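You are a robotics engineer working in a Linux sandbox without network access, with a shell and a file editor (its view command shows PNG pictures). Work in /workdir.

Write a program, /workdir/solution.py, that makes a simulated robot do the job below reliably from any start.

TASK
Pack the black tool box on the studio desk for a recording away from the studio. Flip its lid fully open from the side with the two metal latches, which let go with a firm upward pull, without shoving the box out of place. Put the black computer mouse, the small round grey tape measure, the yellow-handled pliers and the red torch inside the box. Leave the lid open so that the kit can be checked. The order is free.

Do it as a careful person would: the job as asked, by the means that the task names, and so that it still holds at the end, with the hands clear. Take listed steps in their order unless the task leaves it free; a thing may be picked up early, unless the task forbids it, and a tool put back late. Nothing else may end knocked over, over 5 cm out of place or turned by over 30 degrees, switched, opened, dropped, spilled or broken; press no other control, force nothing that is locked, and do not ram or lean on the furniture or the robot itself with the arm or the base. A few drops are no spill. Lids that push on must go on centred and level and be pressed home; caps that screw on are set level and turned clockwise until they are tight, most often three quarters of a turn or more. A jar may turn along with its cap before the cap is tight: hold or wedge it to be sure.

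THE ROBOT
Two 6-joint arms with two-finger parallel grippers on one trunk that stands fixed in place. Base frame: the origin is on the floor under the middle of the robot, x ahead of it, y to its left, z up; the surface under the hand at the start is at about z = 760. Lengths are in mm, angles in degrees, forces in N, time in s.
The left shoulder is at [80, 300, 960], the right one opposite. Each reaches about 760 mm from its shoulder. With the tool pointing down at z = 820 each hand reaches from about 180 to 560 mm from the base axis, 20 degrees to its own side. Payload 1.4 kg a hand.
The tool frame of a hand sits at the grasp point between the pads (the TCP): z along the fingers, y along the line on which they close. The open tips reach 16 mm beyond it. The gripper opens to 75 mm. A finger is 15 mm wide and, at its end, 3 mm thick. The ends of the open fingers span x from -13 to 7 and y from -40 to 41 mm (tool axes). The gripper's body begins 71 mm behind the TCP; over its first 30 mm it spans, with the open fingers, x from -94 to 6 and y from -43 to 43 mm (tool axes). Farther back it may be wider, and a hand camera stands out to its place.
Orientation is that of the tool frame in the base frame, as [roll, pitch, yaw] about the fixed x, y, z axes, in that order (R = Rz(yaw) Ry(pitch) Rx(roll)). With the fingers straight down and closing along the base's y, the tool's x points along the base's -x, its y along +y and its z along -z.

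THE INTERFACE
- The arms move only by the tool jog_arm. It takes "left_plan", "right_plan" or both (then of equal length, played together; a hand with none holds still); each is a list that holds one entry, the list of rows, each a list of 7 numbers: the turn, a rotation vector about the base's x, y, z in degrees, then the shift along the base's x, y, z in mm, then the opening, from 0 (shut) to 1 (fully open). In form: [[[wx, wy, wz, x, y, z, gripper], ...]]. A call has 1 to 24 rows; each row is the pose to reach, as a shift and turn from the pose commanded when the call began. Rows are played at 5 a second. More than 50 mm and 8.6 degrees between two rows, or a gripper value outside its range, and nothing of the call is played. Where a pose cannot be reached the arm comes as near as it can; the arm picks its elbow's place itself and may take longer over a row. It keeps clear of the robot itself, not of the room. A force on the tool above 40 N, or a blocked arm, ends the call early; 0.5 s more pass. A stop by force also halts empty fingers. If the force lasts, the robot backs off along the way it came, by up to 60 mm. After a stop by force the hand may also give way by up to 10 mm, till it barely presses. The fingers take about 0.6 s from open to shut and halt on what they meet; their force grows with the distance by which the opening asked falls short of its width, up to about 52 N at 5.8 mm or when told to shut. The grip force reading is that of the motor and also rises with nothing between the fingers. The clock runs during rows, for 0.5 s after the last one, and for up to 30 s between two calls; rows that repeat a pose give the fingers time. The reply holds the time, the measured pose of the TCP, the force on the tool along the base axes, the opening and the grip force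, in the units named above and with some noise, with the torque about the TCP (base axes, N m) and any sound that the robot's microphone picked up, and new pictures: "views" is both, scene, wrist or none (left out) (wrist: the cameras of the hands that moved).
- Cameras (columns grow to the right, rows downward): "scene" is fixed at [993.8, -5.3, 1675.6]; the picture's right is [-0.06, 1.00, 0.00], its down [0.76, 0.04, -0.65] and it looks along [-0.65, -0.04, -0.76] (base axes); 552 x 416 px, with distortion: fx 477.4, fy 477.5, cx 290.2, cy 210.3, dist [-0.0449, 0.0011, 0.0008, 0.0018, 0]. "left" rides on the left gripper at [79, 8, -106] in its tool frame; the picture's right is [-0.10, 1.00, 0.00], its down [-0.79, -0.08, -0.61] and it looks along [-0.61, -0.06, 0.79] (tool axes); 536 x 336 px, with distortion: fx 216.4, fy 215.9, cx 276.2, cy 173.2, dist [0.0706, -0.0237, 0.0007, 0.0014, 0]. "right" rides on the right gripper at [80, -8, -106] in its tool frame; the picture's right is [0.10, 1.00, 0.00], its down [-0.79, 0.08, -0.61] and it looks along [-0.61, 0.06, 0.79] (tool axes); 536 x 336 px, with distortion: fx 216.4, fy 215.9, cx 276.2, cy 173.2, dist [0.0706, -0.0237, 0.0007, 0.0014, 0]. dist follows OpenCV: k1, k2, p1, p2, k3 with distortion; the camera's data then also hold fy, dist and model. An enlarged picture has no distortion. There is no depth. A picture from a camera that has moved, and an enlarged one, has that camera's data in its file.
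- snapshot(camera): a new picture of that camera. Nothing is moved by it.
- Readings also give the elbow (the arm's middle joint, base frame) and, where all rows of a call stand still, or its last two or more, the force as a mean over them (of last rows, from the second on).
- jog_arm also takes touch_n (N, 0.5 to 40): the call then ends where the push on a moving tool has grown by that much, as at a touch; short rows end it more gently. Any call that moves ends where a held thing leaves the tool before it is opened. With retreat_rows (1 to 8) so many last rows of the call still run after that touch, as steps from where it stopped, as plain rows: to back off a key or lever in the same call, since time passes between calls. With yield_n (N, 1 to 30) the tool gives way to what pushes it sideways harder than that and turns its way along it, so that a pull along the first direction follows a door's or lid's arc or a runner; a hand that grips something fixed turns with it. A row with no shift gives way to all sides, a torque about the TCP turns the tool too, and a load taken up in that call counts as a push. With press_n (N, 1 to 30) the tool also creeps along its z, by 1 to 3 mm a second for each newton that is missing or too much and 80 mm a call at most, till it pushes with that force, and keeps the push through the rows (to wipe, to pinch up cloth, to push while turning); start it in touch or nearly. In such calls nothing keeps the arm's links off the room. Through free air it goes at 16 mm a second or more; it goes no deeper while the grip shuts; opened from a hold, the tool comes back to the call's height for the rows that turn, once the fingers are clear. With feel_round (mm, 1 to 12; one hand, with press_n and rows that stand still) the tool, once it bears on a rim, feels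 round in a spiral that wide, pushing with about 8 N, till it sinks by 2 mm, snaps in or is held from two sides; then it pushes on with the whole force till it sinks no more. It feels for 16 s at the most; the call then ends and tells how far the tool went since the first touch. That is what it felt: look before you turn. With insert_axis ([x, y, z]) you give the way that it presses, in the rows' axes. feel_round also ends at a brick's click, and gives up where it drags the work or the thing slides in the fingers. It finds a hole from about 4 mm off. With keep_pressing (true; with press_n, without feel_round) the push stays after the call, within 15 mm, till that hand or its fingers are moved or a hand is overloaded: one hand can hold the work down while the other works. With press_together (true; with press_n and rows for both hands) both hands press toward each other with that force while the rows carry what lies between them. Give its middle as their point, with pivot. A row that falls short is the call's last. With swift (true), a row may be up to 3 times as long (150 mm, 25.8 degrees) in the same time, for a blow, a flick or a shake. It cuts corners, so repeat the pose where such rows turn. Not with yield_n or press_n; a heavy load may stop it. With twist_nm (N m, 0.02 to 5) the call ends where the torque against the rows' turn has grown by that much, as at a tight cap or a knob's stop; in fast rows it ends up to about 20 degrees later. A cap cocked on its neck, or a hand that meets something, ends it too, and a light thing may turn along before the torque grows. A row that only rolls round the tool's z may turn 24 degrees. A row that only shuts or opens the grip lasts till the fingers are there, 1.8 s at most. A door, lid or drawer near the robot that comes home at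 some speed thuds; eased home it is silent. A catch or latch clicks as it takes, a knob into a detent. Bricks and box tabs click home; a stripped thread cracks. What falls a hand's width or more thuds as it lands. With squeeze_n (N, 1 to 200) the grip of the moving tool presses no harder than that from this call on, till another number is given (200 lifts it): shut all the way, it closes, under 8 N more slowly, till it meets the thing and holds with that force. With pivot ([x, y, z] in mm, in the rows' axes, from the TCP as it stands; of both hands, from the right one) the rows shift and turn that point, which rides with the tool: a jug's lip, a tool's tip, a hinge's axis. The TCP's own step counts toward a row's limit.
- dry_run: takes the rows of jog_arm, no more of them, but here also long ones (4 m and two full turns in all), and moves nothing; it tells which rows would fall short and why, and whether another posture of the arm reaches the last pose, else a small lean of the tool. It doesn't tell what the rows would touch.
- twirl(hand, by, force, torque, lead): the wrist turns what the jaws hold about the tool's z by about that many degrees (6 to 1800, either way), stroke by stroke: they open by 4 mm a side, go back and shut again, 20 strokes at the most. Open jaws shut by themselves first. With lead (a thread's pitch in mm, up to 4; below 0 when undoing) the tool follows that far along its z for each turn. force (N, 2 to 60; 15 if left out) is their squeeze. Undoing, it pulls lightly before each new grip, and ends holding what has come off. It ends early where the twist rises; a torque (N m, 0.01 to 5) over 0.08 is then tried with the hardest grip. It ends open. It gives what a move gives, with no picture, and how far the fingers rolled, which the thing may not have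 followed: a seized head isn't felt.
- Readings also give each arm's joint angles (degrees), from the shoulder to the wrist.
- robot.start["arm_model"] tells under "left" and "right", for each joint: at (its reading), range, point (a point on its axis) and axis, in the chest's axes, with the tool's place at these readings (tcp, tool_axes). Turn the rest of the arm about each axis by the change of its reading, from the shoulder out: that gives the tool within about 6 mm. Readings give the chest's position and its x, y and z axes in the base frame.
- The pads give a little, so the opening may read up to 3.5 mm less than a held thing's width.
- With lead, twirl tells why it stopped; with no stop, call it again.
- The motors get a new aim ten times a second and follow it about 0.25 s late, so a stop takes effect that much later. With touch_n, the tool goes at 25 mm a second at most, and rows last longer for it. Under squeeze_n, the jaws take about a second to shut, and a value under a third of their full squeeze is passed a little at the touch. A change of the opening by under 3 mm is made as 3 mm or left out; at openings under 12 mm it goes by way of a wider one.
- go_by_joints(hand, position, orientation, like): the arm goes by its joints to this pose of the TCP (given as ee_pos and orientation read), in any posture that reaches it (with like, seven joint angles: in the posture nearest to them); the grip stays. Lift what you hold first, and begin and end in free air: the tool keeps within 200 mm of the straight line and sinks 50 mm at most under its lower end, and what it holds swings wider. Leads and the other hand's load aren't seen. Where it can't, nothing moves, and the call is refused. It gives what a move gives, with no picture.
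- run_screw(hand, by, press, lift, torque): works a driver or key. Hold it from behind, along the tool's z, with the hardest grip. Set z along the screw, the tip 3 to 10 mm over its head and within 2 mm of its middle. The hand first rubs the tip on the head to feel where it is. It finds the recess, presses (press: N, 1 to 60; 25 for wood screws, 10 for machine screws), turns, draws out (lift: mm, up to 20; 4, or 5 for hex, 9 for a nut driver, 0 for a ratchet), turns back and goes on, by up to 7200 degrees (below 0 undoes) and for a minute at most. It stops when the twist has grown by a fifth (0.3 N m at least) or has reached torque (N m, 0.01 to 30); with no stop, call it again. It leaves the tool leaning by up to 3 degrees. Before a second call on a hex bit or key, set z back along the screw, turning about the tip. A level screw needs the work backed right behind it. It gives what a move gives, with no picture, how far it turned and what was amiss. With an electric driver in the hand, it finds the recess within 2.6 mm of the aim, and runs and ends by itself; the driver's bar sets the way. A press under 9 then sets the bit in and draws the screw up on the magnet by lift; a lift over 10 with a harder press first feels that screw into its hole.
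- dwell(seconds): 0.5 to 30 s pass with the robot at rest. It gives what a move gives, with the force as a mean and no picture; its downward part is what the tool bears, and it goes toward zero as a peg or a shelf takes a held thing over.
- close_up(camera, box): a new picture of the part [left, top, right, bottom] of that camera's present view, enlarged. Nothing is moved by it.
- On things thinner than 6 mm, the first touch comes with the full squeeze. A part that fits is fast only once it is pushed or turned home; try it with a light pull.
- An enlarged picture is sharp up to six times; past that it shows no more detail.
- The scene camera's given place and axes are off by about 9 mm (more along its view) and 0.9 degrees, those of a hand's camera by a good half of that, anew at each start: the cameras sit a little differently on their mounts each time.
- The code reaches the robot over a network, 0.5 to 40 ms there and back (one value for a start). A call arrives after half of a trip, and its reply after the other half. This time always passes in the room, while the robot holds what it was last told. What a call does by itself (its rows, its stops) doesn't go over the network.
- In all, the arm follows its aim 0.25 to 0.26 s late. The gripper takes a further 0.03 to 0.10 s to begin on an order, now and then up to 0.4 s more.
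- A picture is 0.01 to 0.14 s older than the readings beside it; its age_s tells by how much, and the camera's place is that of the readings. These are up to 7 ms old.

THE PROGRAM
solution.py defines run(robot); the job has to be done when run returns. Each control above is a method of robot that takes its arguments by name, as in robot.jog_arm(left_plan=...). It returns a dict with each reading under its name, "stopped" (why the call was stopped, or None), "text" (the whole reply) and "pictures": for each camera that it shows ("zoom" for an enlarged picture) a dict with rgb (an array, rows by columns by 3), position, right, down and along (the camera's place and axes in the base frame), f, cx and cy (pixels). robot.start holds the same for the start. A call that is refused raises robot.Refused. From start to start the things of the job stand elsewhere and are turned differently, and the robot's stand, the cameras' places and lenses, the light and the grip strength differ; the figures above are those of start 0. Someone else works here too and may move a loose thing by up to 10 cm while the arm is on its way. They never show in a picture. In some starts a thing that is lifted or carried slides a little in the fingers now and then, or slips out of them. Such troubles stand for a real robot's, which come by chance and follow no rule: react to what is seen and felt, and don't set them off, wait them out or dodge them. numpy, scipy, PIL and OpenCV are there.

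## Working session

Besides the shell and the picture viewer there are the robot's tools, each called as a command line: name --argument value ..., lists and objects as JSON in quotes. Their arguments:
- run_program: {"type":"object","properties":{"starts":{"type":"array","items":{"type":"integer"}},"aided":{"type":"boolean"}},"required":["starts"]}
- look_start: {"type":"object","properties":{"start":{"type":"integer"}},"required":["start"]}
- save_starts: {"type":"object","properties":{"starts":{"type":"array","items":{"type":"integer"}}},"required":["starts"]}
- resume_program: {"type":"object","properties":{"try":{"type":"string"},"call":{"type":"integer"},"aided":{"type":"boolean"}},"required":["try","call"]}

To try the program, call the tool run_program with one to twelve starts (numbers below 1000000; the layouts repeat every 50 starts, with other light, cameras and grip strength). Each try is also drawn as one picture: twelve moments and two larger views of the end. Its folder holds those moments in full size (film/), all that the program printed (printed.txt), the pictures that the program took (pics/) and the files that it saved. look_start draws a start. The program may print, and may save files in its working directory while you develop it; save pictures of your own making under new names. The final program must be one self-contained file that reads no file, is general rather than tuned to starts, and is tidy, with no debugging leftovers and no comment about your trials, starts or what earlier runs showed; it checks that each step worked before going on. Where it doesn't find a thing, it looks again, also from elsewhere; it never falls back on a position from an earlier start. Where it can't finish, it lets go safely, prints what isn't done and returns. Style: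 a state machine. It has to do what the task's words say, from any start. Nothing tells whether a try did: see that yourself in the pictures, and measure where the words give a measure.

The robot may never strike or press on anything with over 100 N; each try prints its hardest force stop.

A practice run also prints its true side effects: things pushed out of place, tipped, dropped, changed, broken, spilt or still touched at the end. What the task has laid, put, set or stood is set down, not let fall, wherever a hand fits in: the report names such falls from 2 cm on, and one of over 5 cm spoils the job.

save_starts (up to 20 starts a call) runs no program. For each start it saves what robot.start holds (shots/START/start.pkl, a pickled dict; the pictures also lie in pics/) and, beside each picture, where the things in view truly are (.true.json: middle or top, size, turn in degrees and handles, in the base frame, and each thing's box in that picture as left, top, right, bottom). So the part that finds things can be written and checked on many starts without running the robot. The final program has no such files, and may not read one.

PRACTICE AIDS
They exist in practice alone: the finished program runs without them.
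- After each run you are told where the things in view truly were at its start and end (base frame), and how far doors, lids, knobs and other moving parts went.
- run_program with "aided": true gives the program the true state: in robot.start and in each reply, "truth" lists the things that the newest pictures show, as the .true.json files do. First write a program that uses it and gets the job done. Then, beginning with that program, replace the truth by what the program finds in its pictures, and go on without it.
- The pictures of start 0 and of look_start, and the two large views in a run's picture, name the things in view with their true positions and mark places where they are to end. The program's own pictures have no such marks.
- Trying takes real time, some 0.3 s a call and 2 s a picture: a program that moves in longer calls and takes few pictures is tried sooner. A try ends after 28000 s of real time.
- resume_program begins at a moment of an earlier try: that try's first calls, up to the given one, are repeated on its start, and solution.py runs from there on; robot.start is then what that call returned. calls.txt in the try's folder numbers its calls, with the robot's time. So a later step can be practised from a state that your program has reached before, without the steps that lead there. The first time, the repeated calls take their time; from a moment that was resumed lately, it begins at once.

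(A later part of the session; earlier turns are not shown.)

View /workdir/view/v.png

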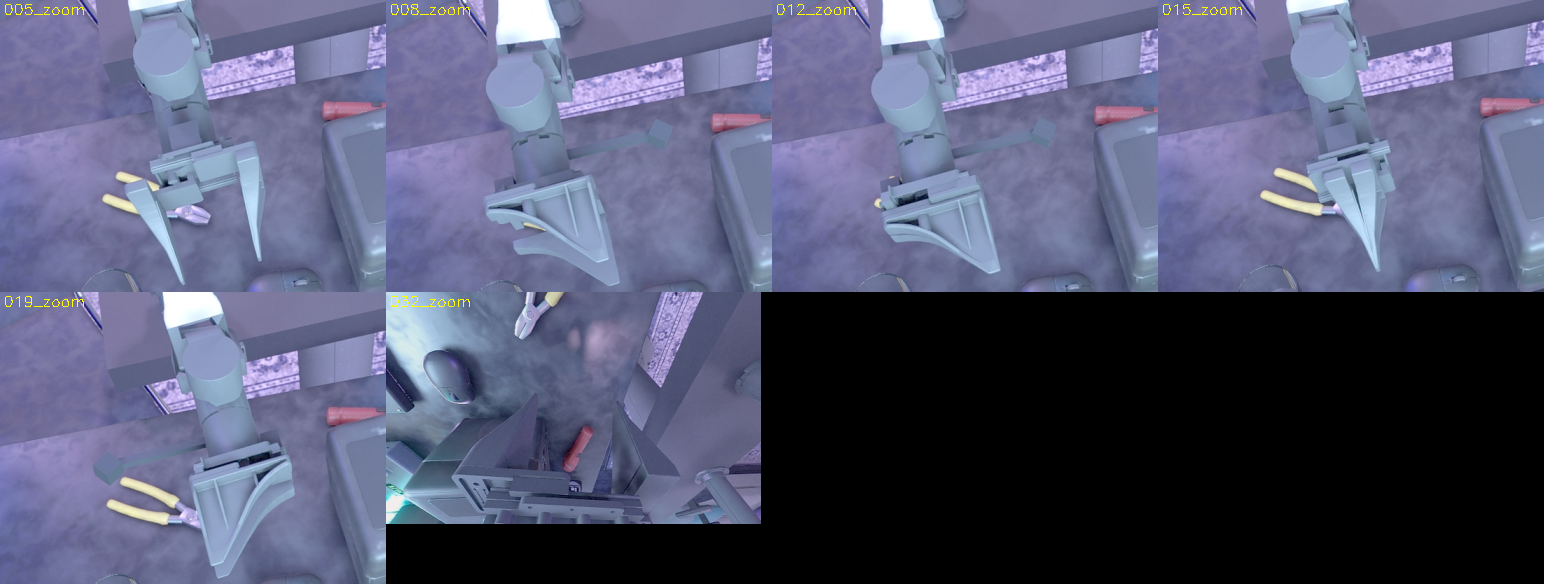

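```bash
cd /workdir; ls; ls dev; wc -l dev/p*.py
```

```text
dev
pics
runs
shots
solution.py
start0
view
boxP.pkl
build.sh
common.py
data.py
fake.py
feas.py
feas2.py
kin.py
lib0.py
mont.py
ov_arm.py
p1_kin.py
p2_eye.py
p2b_cal.py
p2c_find.py
p3_arm.py
p4_box.py
p6_job.py
probe_bot.py
probe_latch.py
sfm.py
t1.py
t10.py
t11.py
t12.py
t13.py
t14.py
t15.py
t16.py
t17.py
t18.py
t19.py
t2.py
t20.py
t21.py
t22.py
t23.py
t3.py
t4.py
t5.py
t6.py
t7.py
t8.py
t9.py
tail_lid.py
tail_log.py
  269 dev/p1_kin.py
  130 dev/p2_eye.py
   98 dev/p2b_cal.py
  125 dev/p2c_find.py
  138 dev/p3_arm.py
  125 dev/p4_box.py
  137 dev/p6_job.py
   51 dev/probe_bot.py
   40 dev/probe_latch.py
 1113 total
```

```bash
cd /workdir; cat dev/p1_kin.py
```

```text
import copy
import functools
import itertools

import cv2
import numpy as np
from scipy.spatial.transform import Rotation

DESK = 760.0
OPEN = 75.0
UP = np.array([0.0, 0.0, 1.0])
SIDES = {"left": 1.0, "right": -1.0}
RANDOM = np.random.default_rng(1)


# ---------------------------------------------------------------- geometry

def unit(v):
    v = np.asarray(v, float)
    return v / np.maximum(np.linalg.norm(v, axis=-1, keepdims=True), 1e-9)


def turn(axis, degrees):
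    """Rotation matrix (or a stack of them) about an axis."""
    vectors = np.multiply.outer(np.asarray(degrees, float), unit(axis))
    return Rotation.from_rotvec(vectors.reshape(-1, 3), degrees=True).as_matrix().reshape(vectors.shape[:-1] + (3, 3))


def rotvec(matrix):
    return Rotation.from_matrix(matrix).as_rotvec(degrees=True)


def rotmat(vector):
    return Rotation.from_rotvec(vector, degrees=True).as_matrix()


def wrap(degrees, period=360.0):
    return (degrees + period / 2) % period - period / 2


def about(axis, degrees):
    """Rotation matrices about the x (0), y (1) or z (2) axis."""
    angle = np.radians(np.asarray(degrees, float))
    i, j = (axis + 1) % 3, (axis + 2) % 3
    matrix = np.zeros(angle.shape + (3, 3))
    matrix[..., axis, axis] = 1
    matrix[..., i, i] = matrix[..., j, j] = np.cos(angle)
    matrix[..., j, i], matrix[..., i, j] = np.sin(angle), -np.sin(angle)
    return matrix


def apply(matrix, vector):
    return (matrix @ np.asarray(vector, float)[..., None])[..., 0]


def tool_axes(yaw, tilt=0.0, lean=0.0):
    """Fingers down with the camera behind them, seen along `yaw`; `tilt` swings
    the fingers forward about the closing line, `lean` swings them sideways."""
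    return about(2, yaw) @ about(0, lean) @ about(1, 180.0 - np.asarray(tilt))


def grid(*axes):
    return np.stack(np.meshgrid(*axes, indexing="ij"), -1).reshape(-1, len(axes)).astype(float)


def pose_of(frame, point, axes=np.eye(3)):
    """A point and axes given in a frame (origin, axes), in the base frame."""
    return frame[0] + apply(frame[1], point), frame[1] @ axes


def climb(score, points, spread, rounds=6, keep=8, children=200, low=-np.inf, high=np.inf):
    """Best point and score of a random search that narrows round the best of `points`."""
    values = score(points)
    for i in range(rounds):
        best = np.argsort(-values)[:keep]
        noise = RANDOM.normal(size=(children, points.shape[1]))
        noise *= (RANDOM.uniform(size=noise.shape) < 0.7) * np.multiply(spread, 0.15 ** (i / rounds))
        new = np.clip(points[RANDOM.choice(best, children)] + noise, low, high)
        points, values = np.vstack([points[best], new]), np.append(values[best], score(new))
    return points[values.argmax()], values.max()


def search(score, low, high, count=2000, rounds=6):
    """Best point and score between two corners."""
    low, high = np.array(low, float), np.array(high, float)
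    points = RANDOM.uniform(low, high, (count, len(low)))
    return climb(score, points, 0.12 * (high - low), rounds, max(count // 200, 8), max(count // 6, 200), low, high)


# -------------------------------------------------------------- kinematics
# Joints: base yaw, shoulder, elbow, wrist pitch, wrist yaw, roll (degrees).

Q_LOW = np.array([-120.0, -88.0, 2.0, -88.0, -88.0, -118.0])
Q_HIGH = np.array([120.0, 118.0, 175.0, 88.0, 88.0, 118.0])
SHOULDER, UPPER_ARM, FOREARM, WRIST, HAND, CRANK = 20.0, 264.0, 252.2, 74.0, 166.3, 44.0
FOREARM_BEND = np.arctan2(60.0, 245.0)


def arm_base(side):
    return np.array([60.0, 300.0 * SIDES[side], 960.0])


def forward(side, q):
    """TCP, tool axes and the points (shoulder, elbow, forearm root, wrist, wrist centre, wrist motor)."""
    yaw, shoulder, elbow, pitch, swing, roll = np.moveaxis(np.radians(q), -1, 0)[..., None]
    out = np.concatenate([np.cos(yaw), np.sin(yaw), 0 * yaw], -1)
    across = np.cross(UP, out)

    def along(angle):
        return np.sin(angle) * out + np.cos(angle) * UP

    slope = shoulder + elbow + pitch
    p_shoulder = arm_base(side) + SHOULDER * out
    p_elbow = p_shoulder + UPPER_ARM * along(shoulder)
    p_wrist = p_elbow + FOREARM * along(shoulder + elbow - FOREARM_BEND)
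    p_centre = p_wrist + WRIST * along(slope)
    z = np.cos(swing) * along(slope) + np.sin(swing) * across
    x0 = along(slope + np.pi / 2)
    x = np.cos(roll) * x0 + np.sin(roll) * np.cross(z, x0)
    p_root = p_elbow + 60 * along(shoulder + elbow - np.pi / 2)
    points = np.stack([p_shoulder, p_elbow, p_root, p_wrist, p_centre, p_centre - 84 * x0], -2)
    return p_centre + HAND * z + CRANK * x, np.stack([x, np.cross(z, x), z], -1), points


def inverse(side, p, axes, nearest=False):
    """Joint angles for a tool pose (or a stack of them); out of reach they are NaN, or the nearest."""
    x, z = axes[..., 0], axes[..., 2]
    w = p - HAND * z - CRANK * x - arm_base(side)
    x, z = np.broadcast_to(x, w.shape), np.broadcast_to(z, w.shape)
    yaw = np.arctan2(w[..., 1], w[..., 0])
    out = np.stack([np.cos(yaw), np.sin(yaw), 0 * yaw], -1)
    swing = np.arcsin(np.clip((z * np.cross(UP, out)).sum(-1), -1, 1))
    slope = np.arctan2((z * out).sum(-1), z[..., 2]) % (2 * np.pi)
    r = (w * out).sum(-1) - WRIST * np.sin(slope) - SHOULDER
    h = w[..., 2] - WRIST * np.cos(slope)
    cosine = (r * r + h * h - UPPER_ARM ** 2 - FOREARM ** 2) / (2 * UPPER_ARM * FOREARM)
    bend = np.arccos(np.clip(cosine, -1, 1) if nearest else np.where(abs(cosine) <= 1, cosine, np.nan))
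    shoulder = np.arctan2(r, h) - np.arctan2(FOREARM * np.sin(bend), UPPER_ARM + FOREARM * np.cos(bend))
    elbow = bend + FOREARM_BEND
    x0 = np.cos(slope)[..., None] * out - np.sin(slope)[..., None] * UP
    roll = np.arctan2((x * np.cross(z, x0)).sum(-1), (x * x0).sum(-1))
    return np.degrees(np.stack([yaw, shoulder, elbow, slope - shoulder - elbow, swing, roll], -1))


def joint_room(q):
    """Degrees left to the nearest joint limit or to the stretched elbow."""
    room = np.minimum(q - Q_LOW, Q_HIGH - q).min(-1)
    return np.nan_to_num(np.minimum(room, (q[..., 2] - 25.0) / 2), nan=-99.0)


# -------------------------------------------------------------- collisions

class Solid:
    """A box with rounded edges; with zero half sizes also a capsule or a ball."""

    def __init__(self, centre, half=(0, 0, 0), axes=np.eye(3), radius=0.0):
        self.centre, self.half = np.asarray(centre, float), np.asarray(half, float)
        self.axes, self.radius = axes, radius

    def distance(self, points):
        d = abs((points - self.centre) @ self.axes) - self.half
        outside = np.maximum(d, 0)
        return np.sqrt((outside * outside).sum(-1)) + np.minimum(d.max(-1), 0) - self.radius

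    def hides(self, eye, points):
        start, ray = (eye - self.centre) @ self.axes, (points - eye) @ self.axes + 1e-9
        a, b = (-self.half - self.radius - start) / ray, (self.half + self.radius - start) / ray
        return np.maximum(np.minimum(a, b).max(-1), 0) < np.minimum(np.maximum(a, b).min(-1), 1)


class Balls:
    """Several balls as one obstacle."""

    def __init__(self, centres, radii):
        self.centres, self.radii = centres, radii

    def distance(self, points):
        squares = (points * points).sum(-1)[..., None] - 2 * points @ self.centres.T + (self.centres ** 2).sum(-1)
        return (np.sqrt(np.maximum(squares, 0)) - self.radii).min(-1)


DESK_TOP = Solid([700, 0, DESK - 100], [1500, 1500, 100])
CHEST = Solid([50, 0, 835], [128, 445, 40])
MAST = Solid([0, 0, 1300], [0, 0, 450], radius=40)


def hand_balls(opening):
    """Balls (x, y, z, radius) in the tool frame that cover fingers, body and camera."""
    finger = [(2, 12, 4), (-6, 12, 4), (1, -2, 5), (-16, -2, 5), (-1, -20, 7), (-30, -20, 7),
              (-3, -42, 10), (-27, -42, 10), (-51, -42, 10), (-6, -68, 13), (-44, -68, 13), (-82, -68, 13)]
    balls = [(x, s * (opening / 2 + r - 2), z, r) for x, z, r in finger for s in (-1, 1)]
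    balls += [(x, y, -86, 18) for x in (-12, -76) for y in (-27, 0, 27)]
    balls += [(-44, 0, -120, 33), (2, 0, -126, 9), (26, 0, -123, 9), (52, 0, -120, 9), (84, 0, -113, 22)]
    return np.array(balls, float)


ARM_MIX = np.array([(1 - t, t, 0, 0, 0, 0) for t in (0.4, 0.6, 0.8, 1.0)]
                   + [(0, 0, 1 - t, t, 0, 0) for t in np.linspace(0, 1, 8)]
                   + [(0, 0, 0, 0.5, 0.5, 0), (0, 0, 0, 0, 1, 0), (0, 0, 0, 0, 0.45, 0.55), (0, 0, 0, 0, 0, 1)])
ARM_RADII = np.array([40] * 4 + [36] * 7 + [42, 36, 35, 39, 39], float)


def arm_balls(side, q, hand):
    """Centres (..., n, 3) and radii (n) of balls over the whole arm; `hand` are those in the tool frame."""
    tcp, axes, points = forward(side, q)
    centres = [tcp[..., None, :] + hand[:, :3] @ np.swapaxes(axes, -1, -2), ARM_MIX @ points]
    return np.concatenate(centres, -2), np.concatenate([hand[:, 3], ARM_RADII])


def clearance(side, q, hand, solids):
    """Smallest gap in mm between the arm and the solids, for each posture."""
    centres, radii = arm_balls(side, np.nan_to_num(q), hand)
    gaps = [(solid.distance(centres) - radii).min(-1) for solid in solids]
    return np.where(np.isnan(q).any(-1), -99.0, np.min(gaps, 0))


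Q_WEIGHT = np.array([1.0, 1.0, 0.8, 0.6, 0.5, 0.3])


def joint_line(a, b, step=2.0):
    count = int(np.linalg.norm((b - a) * Q_WEIGHT) / step) + 1
    return a + (b - a) * np.linspace(0, 1, count + 1)[:, None]


def find_path(start, goal, is_free, rounds=1200):
    """Corners of a free path in joint space (two random trees, then short cuts), or None."""
    def passable(a, b):
        return is_free(joint_line(a, b)).all()

    if passable(start, goal):
        return [start, goal]
    trees = [([start], [None]), ([goal], [None])]

    def grow(tree, target):
        nodes, parents = tree
        near = int(np.argmin(np.linalg.norm((np.array(nodes) - target) * Q_WEIGHT, axis=1)))
        line = joint_line(nodes[near], target)
        free = np.append(is_free(line), False)
        reach = int(np.argmin(free)) - 1
        if reach > 0:
            nodes.append(line[reach] if reach == len(line) - 1 else line[(reach + 1) * 2 // 3])
            parents.append(near)
        return reach > 0, reach == len(line) - 1

    def branch(tree):
        nodes, parents = tree
        index, out = len(nodes) - 1, []
        while index is not None:
            out.append(nodes[index])
            index = parents[index]
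        return out

    for i in range(rounds):
        middle = start + (goal - start) * RANDOM.uniform()
        spread = np.array([15, 25, 25, 30, 20, 20]) * (0.5 + min(i / 150, 1.5))
        target = np.clip(middle + RANDOM.normal(size=6) * spread, Q_LOW + 5, Q_HIGH - 5)
        first, second = trees[i % 2], trees[1 - i % 2]
        if grow(first, target)[0] and grow(second, first[0][-1])[1]:
            break
    else:
        return None
    path = branch(trees[0])[::-1] + branch(trees[1])[1:]
    for _ in range(40):
        i, j = sorted(RANDOM.choice(len(path) - 1, 2))
        a = path[i] + (path[i + 1] - path[i]) * RANDOM.uniform()
        b = path[j] + (path[j + 1] - path[j]) * RANDOM.uniform()
        if i < j and passable(a, b):
            path = path[:i + 1] + [a, b] + path[j + 1:]
    return path
```

```bash
cd /workdir; cat dev/p3_arm.py dev/p4_box.py dev/p6_job.py
```

```text
# -------------------------------------------------------------------- arms

class Failed(Exception):
    """A step did not work; the state machine decides what follows."""


class Arm:
    """One arm, moved in true joint angles: the readings plus the calibration."""

    FRICTION = np.array([0.12, 0.3, 0.25, 0.22, 0.27, 0.25])
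    STIFFNESS = np.array([90.0, 90.0, 90.0, 12.0, 12.0, 12.0])

    def __init__(self, robot, side):
        self.robot, self.side = robot, side
        self.reply = robot.start
        self.calibration = Calibration()
        self.aim = reading_pose(self.reply, side)
        self.goal = self.q
        self.heading, self.trim = np.zeros(6), np.zeros(6)
        self.opening, self.squeeze = OPEN, None
        self.load, self.weight = np.zeros((0, 4)), 0.0

    @property
    def q(self):
        return inverse(self.side, *reading_pose(self.reply, self.side), nearest=True) + self.calibration.values[:6]

    @property
    def pose(self):
        return forward(self.side, self.q)[:2]

    @property
    def miss(self):
        return self.pose[0] - forward(self.side, self.goal)[0]

    @property
    def width(self):
        return self.reply[self.side + "_gripper_width"]

    @property
    def balls(self):
        return np.vstack([hand_balls(max(self.opening, self.width)), self.load])

    def give(self, q, force):
        """Degrees by which the order must lead each joint for the TCP to exert a force."""
        tcp = forward(self.side, q + np.vstack([np.zeros(6), np.degrees(0.001) * np.eye(6)]))[0]
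        return np.degrees((tcp[1:] - tcp[0]) @ force / self.STIFFNESS)

    def play(self, postures, force=None, **options):
        """Send the postures as rows, each ahead of friction and load; False after a stop."""
        poses = []
        for q in postures:
            self.heading = np.clip(self.heading + (q - self.goal) / 0.15, -1, 1)
            self.goal = q
            lead = self.trim + self.FRICTION * self.heading + self.give(q, force(q) if force else self.weight * UP)
            poses.append(forward(self.side, np.clip(q + lead - self.calibration.values[:6], Q_LOW - 1.5, Q_HIGH + 1.5))[:2])
        return self.send(poses, **options)

    def send(self, poses, **options):
        rows, last = [], self.aim
        for tcp, axes in poses:
            swing = rotvec(axes @ last[1].T)
            parts = int(max(np.linalg.norm(tcp - last[0]) / 48, np.linalg.norm(swing) / 8.4)) + 1
            rows += [(last[0] + (tcp - last[0]) * t, rotmat(swing * t) @ last[1]) for t in np.arange(1, parts + 1) / parts]
            last = (tcp, axes)
        if self.squeeze:
            options["squeeze_n"] = self.squeeze
        for i in range(0, len(rows), 24):
            plan = [[*rotvec(axes @ self.aim[1].T), *(tcp - self.aim[0]), self.opening / OPEN] for tcp, axes in rows[i:i + 24]]
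            self.reply = self.robot.jog_arm(**{self.side + "_plan": [np.round(plan, 4).tolist()]}, **options)
            if self.reply["stopped"]:
                self.aim, self.goal, self.trim = reading_pose(self.reply, self.side), self.q, np.zeros(6)
                return False
            self.aim = rows[i:i + 24][-1]
        return True

    def follow(self, line, step, **options):
        """Move along a dense line of postures, by about `step` mm a row."""
        tcp = forward(self.side, line)[0]
        length = np.maximum(np.linalg.norm(np.diff(tcp, axis=0), axis=1), 5.2 * np.linalg.norm(np.diff(line, axis=0), axis=1))
        run = np.r_[0, np.cumsum(length / np.broadcast_to(step, len(line))[1:] + 1e-9)]
        stops = np.linspace(0, run[-1], int(run[-1]) + 2)[1:]
        return self.play(np.stack([np.interp(stops, run, column) for column in line.T], 1), **options)

    def straight(self, tcp, axes=None, step=10.0, **options):
        start, start_axes, _ = forward(self.side, self.goal)
        t = np.linspace(0, 1, 25)[:, None]
        swing = np.zeros(3) if axes is None else rotvec(axes @ start_axes.T)
        line = inverse(self.side, start + (tcp - start) * t, rotmat(swing * t) @ start_axes, nearest=True)
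        return self.follow(np.clip(line, Q_LOW - 1, Q_HIGH + 1), step, **options)

    def settle(self, tolerance=1.5):
        """In free air, work off what sag and friction leave between the goal and the readings."""
        for _ in range(4):
            if np.linalg.norm(self.miss) < tolerance:
                break
            error = self.goal - self.q
            heading = np.where(abs(error) > 0.12, np.sign(error), self.heading)
            self.trim = np.clip(self.trim + np.where(heading * self.heading > 0, 0.8, 0.4) * error, -5, 5)
            self.heading = heading
            self.play([self.goal])

    def grip(self, opening, squeeze=None):
        self.opening, self.squeeze = float(np.clip(opening, 0, OPEN)), squeeze or self.squeeze
        self.send([self.aim] * 3)

    def look(self):
        view = View(self.side, {**self.reply, "pictures": self.robot.snapshot(camera=self.side)["pictures"]})
        view.position, view.axes = self.calibration.camera(view, self.calibration.values)
        return view

    def solids(self, q=None):
        """The arm as an obstacle to the other one."""
        hand = np.vstack([[(-5, 0, -5, 34), (-25, 0, -40, 52), (-44, 0, -95, 62), (65, 0, -113, 42)], self.load])
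        return [Balls(*arm_balls(self.side, self.q if q is None else q, hand))]

    def route(self, goal, solids, margin=35.0):
        """A line of postures round the solids, closer to them only near a tight start or goal."""
        start, balls = self.goal, self.balls
        ends = np.array([start, goal])
        tight = clearance(self.side, ends, balls, solids) - 2

        def is_free(q):
            away = np.linalg.norm((q[:, None] - ends) * Q_WEIGHT, axis=-1)
            needed = np.minimum(wanted, (tight + 0.03 * wanted * np.maximum(away - 2, 0)).min(1))
            return (clearance(self.side, q, balls, solids) > needed) & (joint_room(q) > min(0, joint_room(ends).min() - 1))

        for wanted in (margin, margin / 2, margin / 5):
            path = find_path(start, goal, is_free)
            if path:
                return np.vstack([joint_line(a, b, 0.5) for a, b in zip(path, path[1:])])
        raise Failed("no free path for the %s arm" % self.side)

    def travel(self, goal, solids, margin=35.0):
        line = self.route(goal, solids, margin)
        self.trim = np.zeros(6)
        return self.follow(line, np.clip(clearance(self.side, line, self.balls, solids) * 0.8, 8, 40))


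# ----------------------------------------------------------------- the box

class Box:
    """The tool box: its place (x, y, yaw) and its lid's angle."""

    HINGE = np.array([0.0, 106.0, 124.0])
    BAR_HEIGHT, LID_TOP, FLOOR, WIDE_OPEN = 191.0, 177.0, 4.0, 105.0
    INSIDE = np.array([190.0, 94.0])

    def __init__(self, place, angle=0.0):
        self.place, self.angle = np.array(place, float), angle

    @property
    def frame(self):
        return np.append(self.place[:2], DESK), about(2, self.place[2])

    def lid_frame(self, angle):
        """The frame in which the lid, at any angle, keeps the coordinates it has when shut."""
        hinge, axes = pose_of(self.frame, self.HINGE, about(0, -np.asarray(angle, float)))
        return hinge - apply(axes, self.HINGE), axes

    @staticmethod
    def block(frame, centre, half, radius=0.0):
        return Solid(pose_of(frame, centre)[0], np.subtract(half, radius), frame[1], radius)

    def body(self):
        return [self.block(self.frame, (0, 0, 62), (199, 105, 62), 2)]

    def walls(self):
        return [self.block(self.frame, centre, half) for s in (-1, 1)
                for centre, half in (((0, 100 * s, 62), (199, 5, 62)), ((195 * s, 0, 62), (4, 105, 62)))]

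    def lid(self, angle):
        return [self.block(self.lid_frame(angle), (0, 0, 150), (199, 105, 27), 10)]

    def bar(self, angle):
        return [self.block(self.lid_frame(angle), (0, 0, 187), (88, 12, 11), 6)]

    def skirt(self, angle):
        return [self.block(self.lid_frame(angle), (0, -102, 150), (199, 3, 27))]

    def solids(self, hollow=False):
        return (self.walls() if hollow else self.body()) + self.lid(self.angle) + self.bar(self.angle)


def room_and_gap(side, q, hand, solids, enough=25.0):
    """How comfortable postures are, in mm: the lesser of their joint room and their clearance."""
    value = np.minimum(3 * joint_room(q), enough)
    reached = value > 0
    if reached.any():
        value[reached] = np.minimum(value[reached], clearance(side, q[reached], hand, solids))
    return np.where(reached, value, value - 60)


class Lift:
    """A way for one hand to hold the carry bar and raise the lid to an angle."""

    LOW, HIGH = (-1, -45, -45, -48, -25), (1, 50, 45, 48, 25)

    def __init__(self, box, side, angle, solids):
        self.box, self.side, self.angle, self.solids = box, side, angle, solids
        self.choice, self.value = search(self.score, self.LOW, self.HIGH, 1500, 5)

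    def poses(self, angle, back=0.0, choices=None):
        flip, tilt, first_lean, last_lean, along = (self.choice if choices is None else choices).T
        lean = first_lean + (last_lean - first_lean) * np.asarray(angle) / self.angle
        axes = about(0, lean) @ tool_axes(180 * (flip > 0), tilt)
        tips = hand_balls(24)[:8]
        lowest = ((axes @ tips[:, :3].T)[..., 2, :] - tips[:, 3]).min(-1)
        rise = np.maximum(self.box.LID_TOP + 1 - lowest - self.box.BAR_HEIGHT, 0) / -axes[..., 2, 2]
        point = np.multiply.outer(along, (1, 0, 0)) + self.box.BAR_HEIGHT * UP - axes[..., 2] * (rise + back)[..., None]
        return pose_of(self.box.lid_frame(angle), point, axes)

    def posture(self, angle, back=0.0, choices=None):
        return inverse(self.side, *self.poses(angle, back, choices))

    def score(self, choices):
        hand, values = hand_balls(45)[12:], []
        steps = [(angle, 0) for angle in np.linspace(0, self.angle, int(self.angle / 20) + 2)] + [(0, 30), (self.angle, 30)]
        for angle, back in steps:
            solids = self.solids + self.box.body() + self.box.lid(angle)
            values.append(room_and_gap(self.side, self.posture(angle, back, choices), hand, solids, 18) + (back > 0) * 6)
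        _, tilt, first_lean, last_lean, along = abs(choices.T)
        strain = (tilt / 25) ** 2 + (first_lean / 18) ** 2 + (last_lean / 22) ** 2 + (along / 15) ** 2
        return np.min(values, 0) - strain - ((choices[:, 2] - choices[:, 3]) / 30) ** 2


class Push:
    """A way for the shut fingers of the other hand to get under the raised lid and push it over."""

    LOW, HIGH = (-60, -140, -60, -60, -35, -20, -180), (60, 140, 60, 60, 20, 40, 180)
    LAST = 88.0

    def __init__(self, box, side, gap, solids, holder):
        self.box, self.side, self.gap, self.solids, self.holder = box, side, gap, solids, holder
        self.first = gap / 2
        self.choice, self.value = search(self.score, self.LOW, self.HIGH, 4000, 7)

    def poses(self, angle, back=0.0, choices=None):
        choices = self.choice if choices is None else choices
        share = ((np.asarray(angle) - self.first) / (self.LAST - self.first))[..., None]
        along, heading, rise = np.moveaxis(choices[..., 0:6:2] * (1 - share) + choices[..., 1:6:2] * share, -1, 0)
        depth = np.interp(angle, (30, 75), (0, 46)) + 0 * along
        tip = pose_of(self.box.lid_frame(angle), np.stack([along, 0 * along - 68 + depth / 5, 124 + depth], -1))[0]
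        axes = tool_axes(self.box.place[2] + 90 + heading, 90 + rise) @ about(2, choices[..., 6])
        return tip - axes[..., 2] * (16 + back), axes

    def posture(self, angle, back=0.0, choices=None):
        return inverse(self.side, *self.poses(angle, back, choices))

    def score(self, choices):
        hand, box, values = hand_balls(0), self.box, []
        fixed = self.solids + box.body()
        for back in (0, 35, 70):
            solids = fixed + self.holder + box.lid(self.gap) + (box.lid(0) if back == 70 else [])
            values.append(room_and_gap(self.side, self.posture(self.first, back, choices), hand, solids))
        values.append(room_and_gap(self.side, self.posture(self.gap, 0, choices), hand, fixed + self.holder))
        for angle in np.linspace(self.gap, self.LAST, 6):
            q = self.posture(angle, 0, choices)
            values.append(room_and_gap(self.side, q, hand[18:], fixed + box.lid(angle)) + 8)
            if angle > 55:
                values.append(room_and_gap(self.side, q, hand[:18], box.skirt(angle)) + 8)
        return np.min(values, 0) - 0.04 * abs(choices[:, 2:4]).sum(1) - 0.01 * abs(choices[:, :2]).sum(1)


# ----------------------------------------------------------------- the job

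SURVEY = np.array([[-25, 30, 70, 75, 40, 75], [-40, 10, 95, 65, 35, 110], [-35, -5, 110, 80, 35, 100],
                   [50, 20, 70, 80, -5, 60], [30, 30, 35, 80, 30, 100], [40, -40, 115, 65, 10, 40],
                   [-20, -40, 95, 75, 20, -75], [45, 5, 105, 45, -35, -95], [55, 10, 95, 60, -40, -110],
                   [30, 30, 65, 75, -30, -65]], float)
PARK = np.array([-30, -10, 90, 75, 0, 0], float)
FIXED = [DESK_TOP, CHEST, MAST]
UNSEEN = Solid([700, 0, DESK], [520, 900, 215])
LOW_THINGS = Solid([700, 0, DESK], [520, 900, 68])


def own(side, q):
    """A posture of the right arm, mirrored for the left one."""
    return q * np.array([-SIDES[side], 1, 1, 1, -SIDES[side], -SIDES[side]])


class Job:
    def __init__(self, robot):
        self.robot = robot
        self.arms = [Arm(robot, side) for side in SIDES]
        self.views, self.bystanders, self.box = [], [], None

    def other(self, arm):
        return self.arms[arm is self.arms[0]]

    def around(self, arm):
        """Everything that an arm keeps clear of on its way."""
        return FIXED + [LOW_THINGS] + self.bystanders + self.box.solids() + self.other(arm).solids()

    def park(self, arm):
        arm.opening = OPEN
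        arm.travel(own(arm.side, PARK), self.around(arm))

    def survey(self):
        high = FIXED + [UNSEEN]
        for arm in self.arms:
            self.views.append(View(arm.side, self.robot.start))
            tcp = arm.pose[0]
            arm.straight(np.append(tcp[:2], max(tcp[2], DESK + 235)), step=30)
            arm.travel(own(arm.side, PARK), high)
        for arm in self.arms:
            for q in SURVEY:
                arm.travel(own(arm.side, q), high + self.other(arm).solids(), 20)
                self.views.append(arm.look())
            arm.travel(own(arm.side, PARK), high + self.other(arm).solids(), 20)
        calibrate(self.views, {arm.side: arm.calibration for arm in self.arms})
        for arm in self.arms:
            arm.goal = arm.goal + arm.calibration.values[:6]
        place = BOX_LOOK.locate(self.views, (330, -250), (760, 350), tries=3)[0][0]
        both = place + np.array([[0, 0, 0], [0, 0, 180]])
        self.box = Box(both[agreement(LATCH_EDGES, "grey", 0.6, self.views, *frames(both)).argmax()])
        for look, height, radius in ((CUP_LOOK, 95, 45), (BOTTLE_LOOK, 215, 36)):
            for place, score in look.locate(self.views, (200, -700), (800, 700), self.box.solids()):
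                if score > 0.38:
                    self.bystanders.append(Solid([*place[:2], DESK], (0, 0, height - 0.6 * radius), radius=radius))
        return "open_lid"

    def plan_lid(self):
        solids = FIXED + [LOW_THINGS] + self.bystanders
        parked = {arm: solids + self.other(arm).solids() for arm in self.arms}
        plans = [(Lift(self.box, arm.side, 103, parked[arm]), None) for arm in self.arms]
        for gap in (20, 14, 9):
            if max(lift.value for lift, _ in plans) > 10:
                break
            for arm in self.arms:
                lift = Lift(self.box, arm.side, gap, solids)
                if lift.value > -10:
                    holder = arm.solids(lift.posture(0)) + arm.solids(lift.posture(gap))
                    push = Push(self.box, self.other(arm).side, gap, solids, holder)
                    lift.value = min(lift.value, push.value + 6)
                    plans.append((lift, push))
        return max(plans, key=lambda plan: plan[0].value)

    def unlatch(self, arm, lift):
        """Pull straight up, harder and harder, till the bar rises."""
        tcp, axes = arm.pose
        for pull in np.arange(6, 32, 2):
            rise = arm.pose[0][2] - tcp[2]
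            if rise > 12:
                return
            held = inverse(arm.side, tcp + rise * UP, axes, nearest=True)
            arm.trim += 0.6 * (held - arm.q)
            arm.play([held] * 2, force=lambda q: pull * UP)
        raise Failed("the latches hold")

    def open_lid(self):
        lift, push = self.plan_lid()
        print(lift.side, lift.angle, lift.choice, lift.value, push and (push.choice, push.value))
        arm = self.arms[lift.side == "right"]
        helper = self.other(arm)
        if push:
            helper.opening = 0.0
            helper.travel(push.posture(push.first, 70), self.around(helper))
            helper.settle()
        arm.opening = 45.0
        arm.travel(lift.posture(0, 30), self.around(arm))
        arm.settle()
        arm.straight(*lift.poses(0), step=6)
        arm.grip(0, 40)
        across = self.box.frame[1][:, 1]
        self.box.place[:2] += (arm.miss @ across) * across[:2]
        self.unlatch(arm, lift)
        arm.trim, arm.squeeze = np.zeros(6), 14
        angles = np.linspace(min(8, lift.angle), lift.angle, int(lift.angle / 3.5))
        line = lift.posture(angles)

        def carry(q):
            angle = angles[np.linalg.norm(line - q, axis=1).argmin()]
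            return LID_WEIGHT * np.cos(np.radians(angle + 16)) * self.box.lid_frame(angle / 2 + 10)[1][:, 2]

        arm.play(line, force=carry)
        if push:
            helper.straight(*push.poses(push.first), step=10)
            helper.play(push.posture(np.linspace(push.first, push.gap, 4)), force=lambda q: LID_WEIGHT / 3 * UP)
        arm.opening = 45.0
        arm.play([arm.goal] * 2)
        arm.straight(*lift.poses(lift.angle, 30))
        self.box.angle = lift.angle
        self.park(arm)
        if push:
            helper.play(push.posture(np.arange(push.gap, push.LAST, 2.5)), force=lambda q: LID_WEIGHT / 4 * UP)
            helper.straight(*push.poses(push.LAST, 50))
            self.box.angle = Box.WIDE_OPEN
            self.park(helper)
        return "done"


LID_WEIGHT = 6.0


def run(robot):
    job, state = Job(robot), "survey"
    while state != "done":
        state = getattr(job, state)()
```

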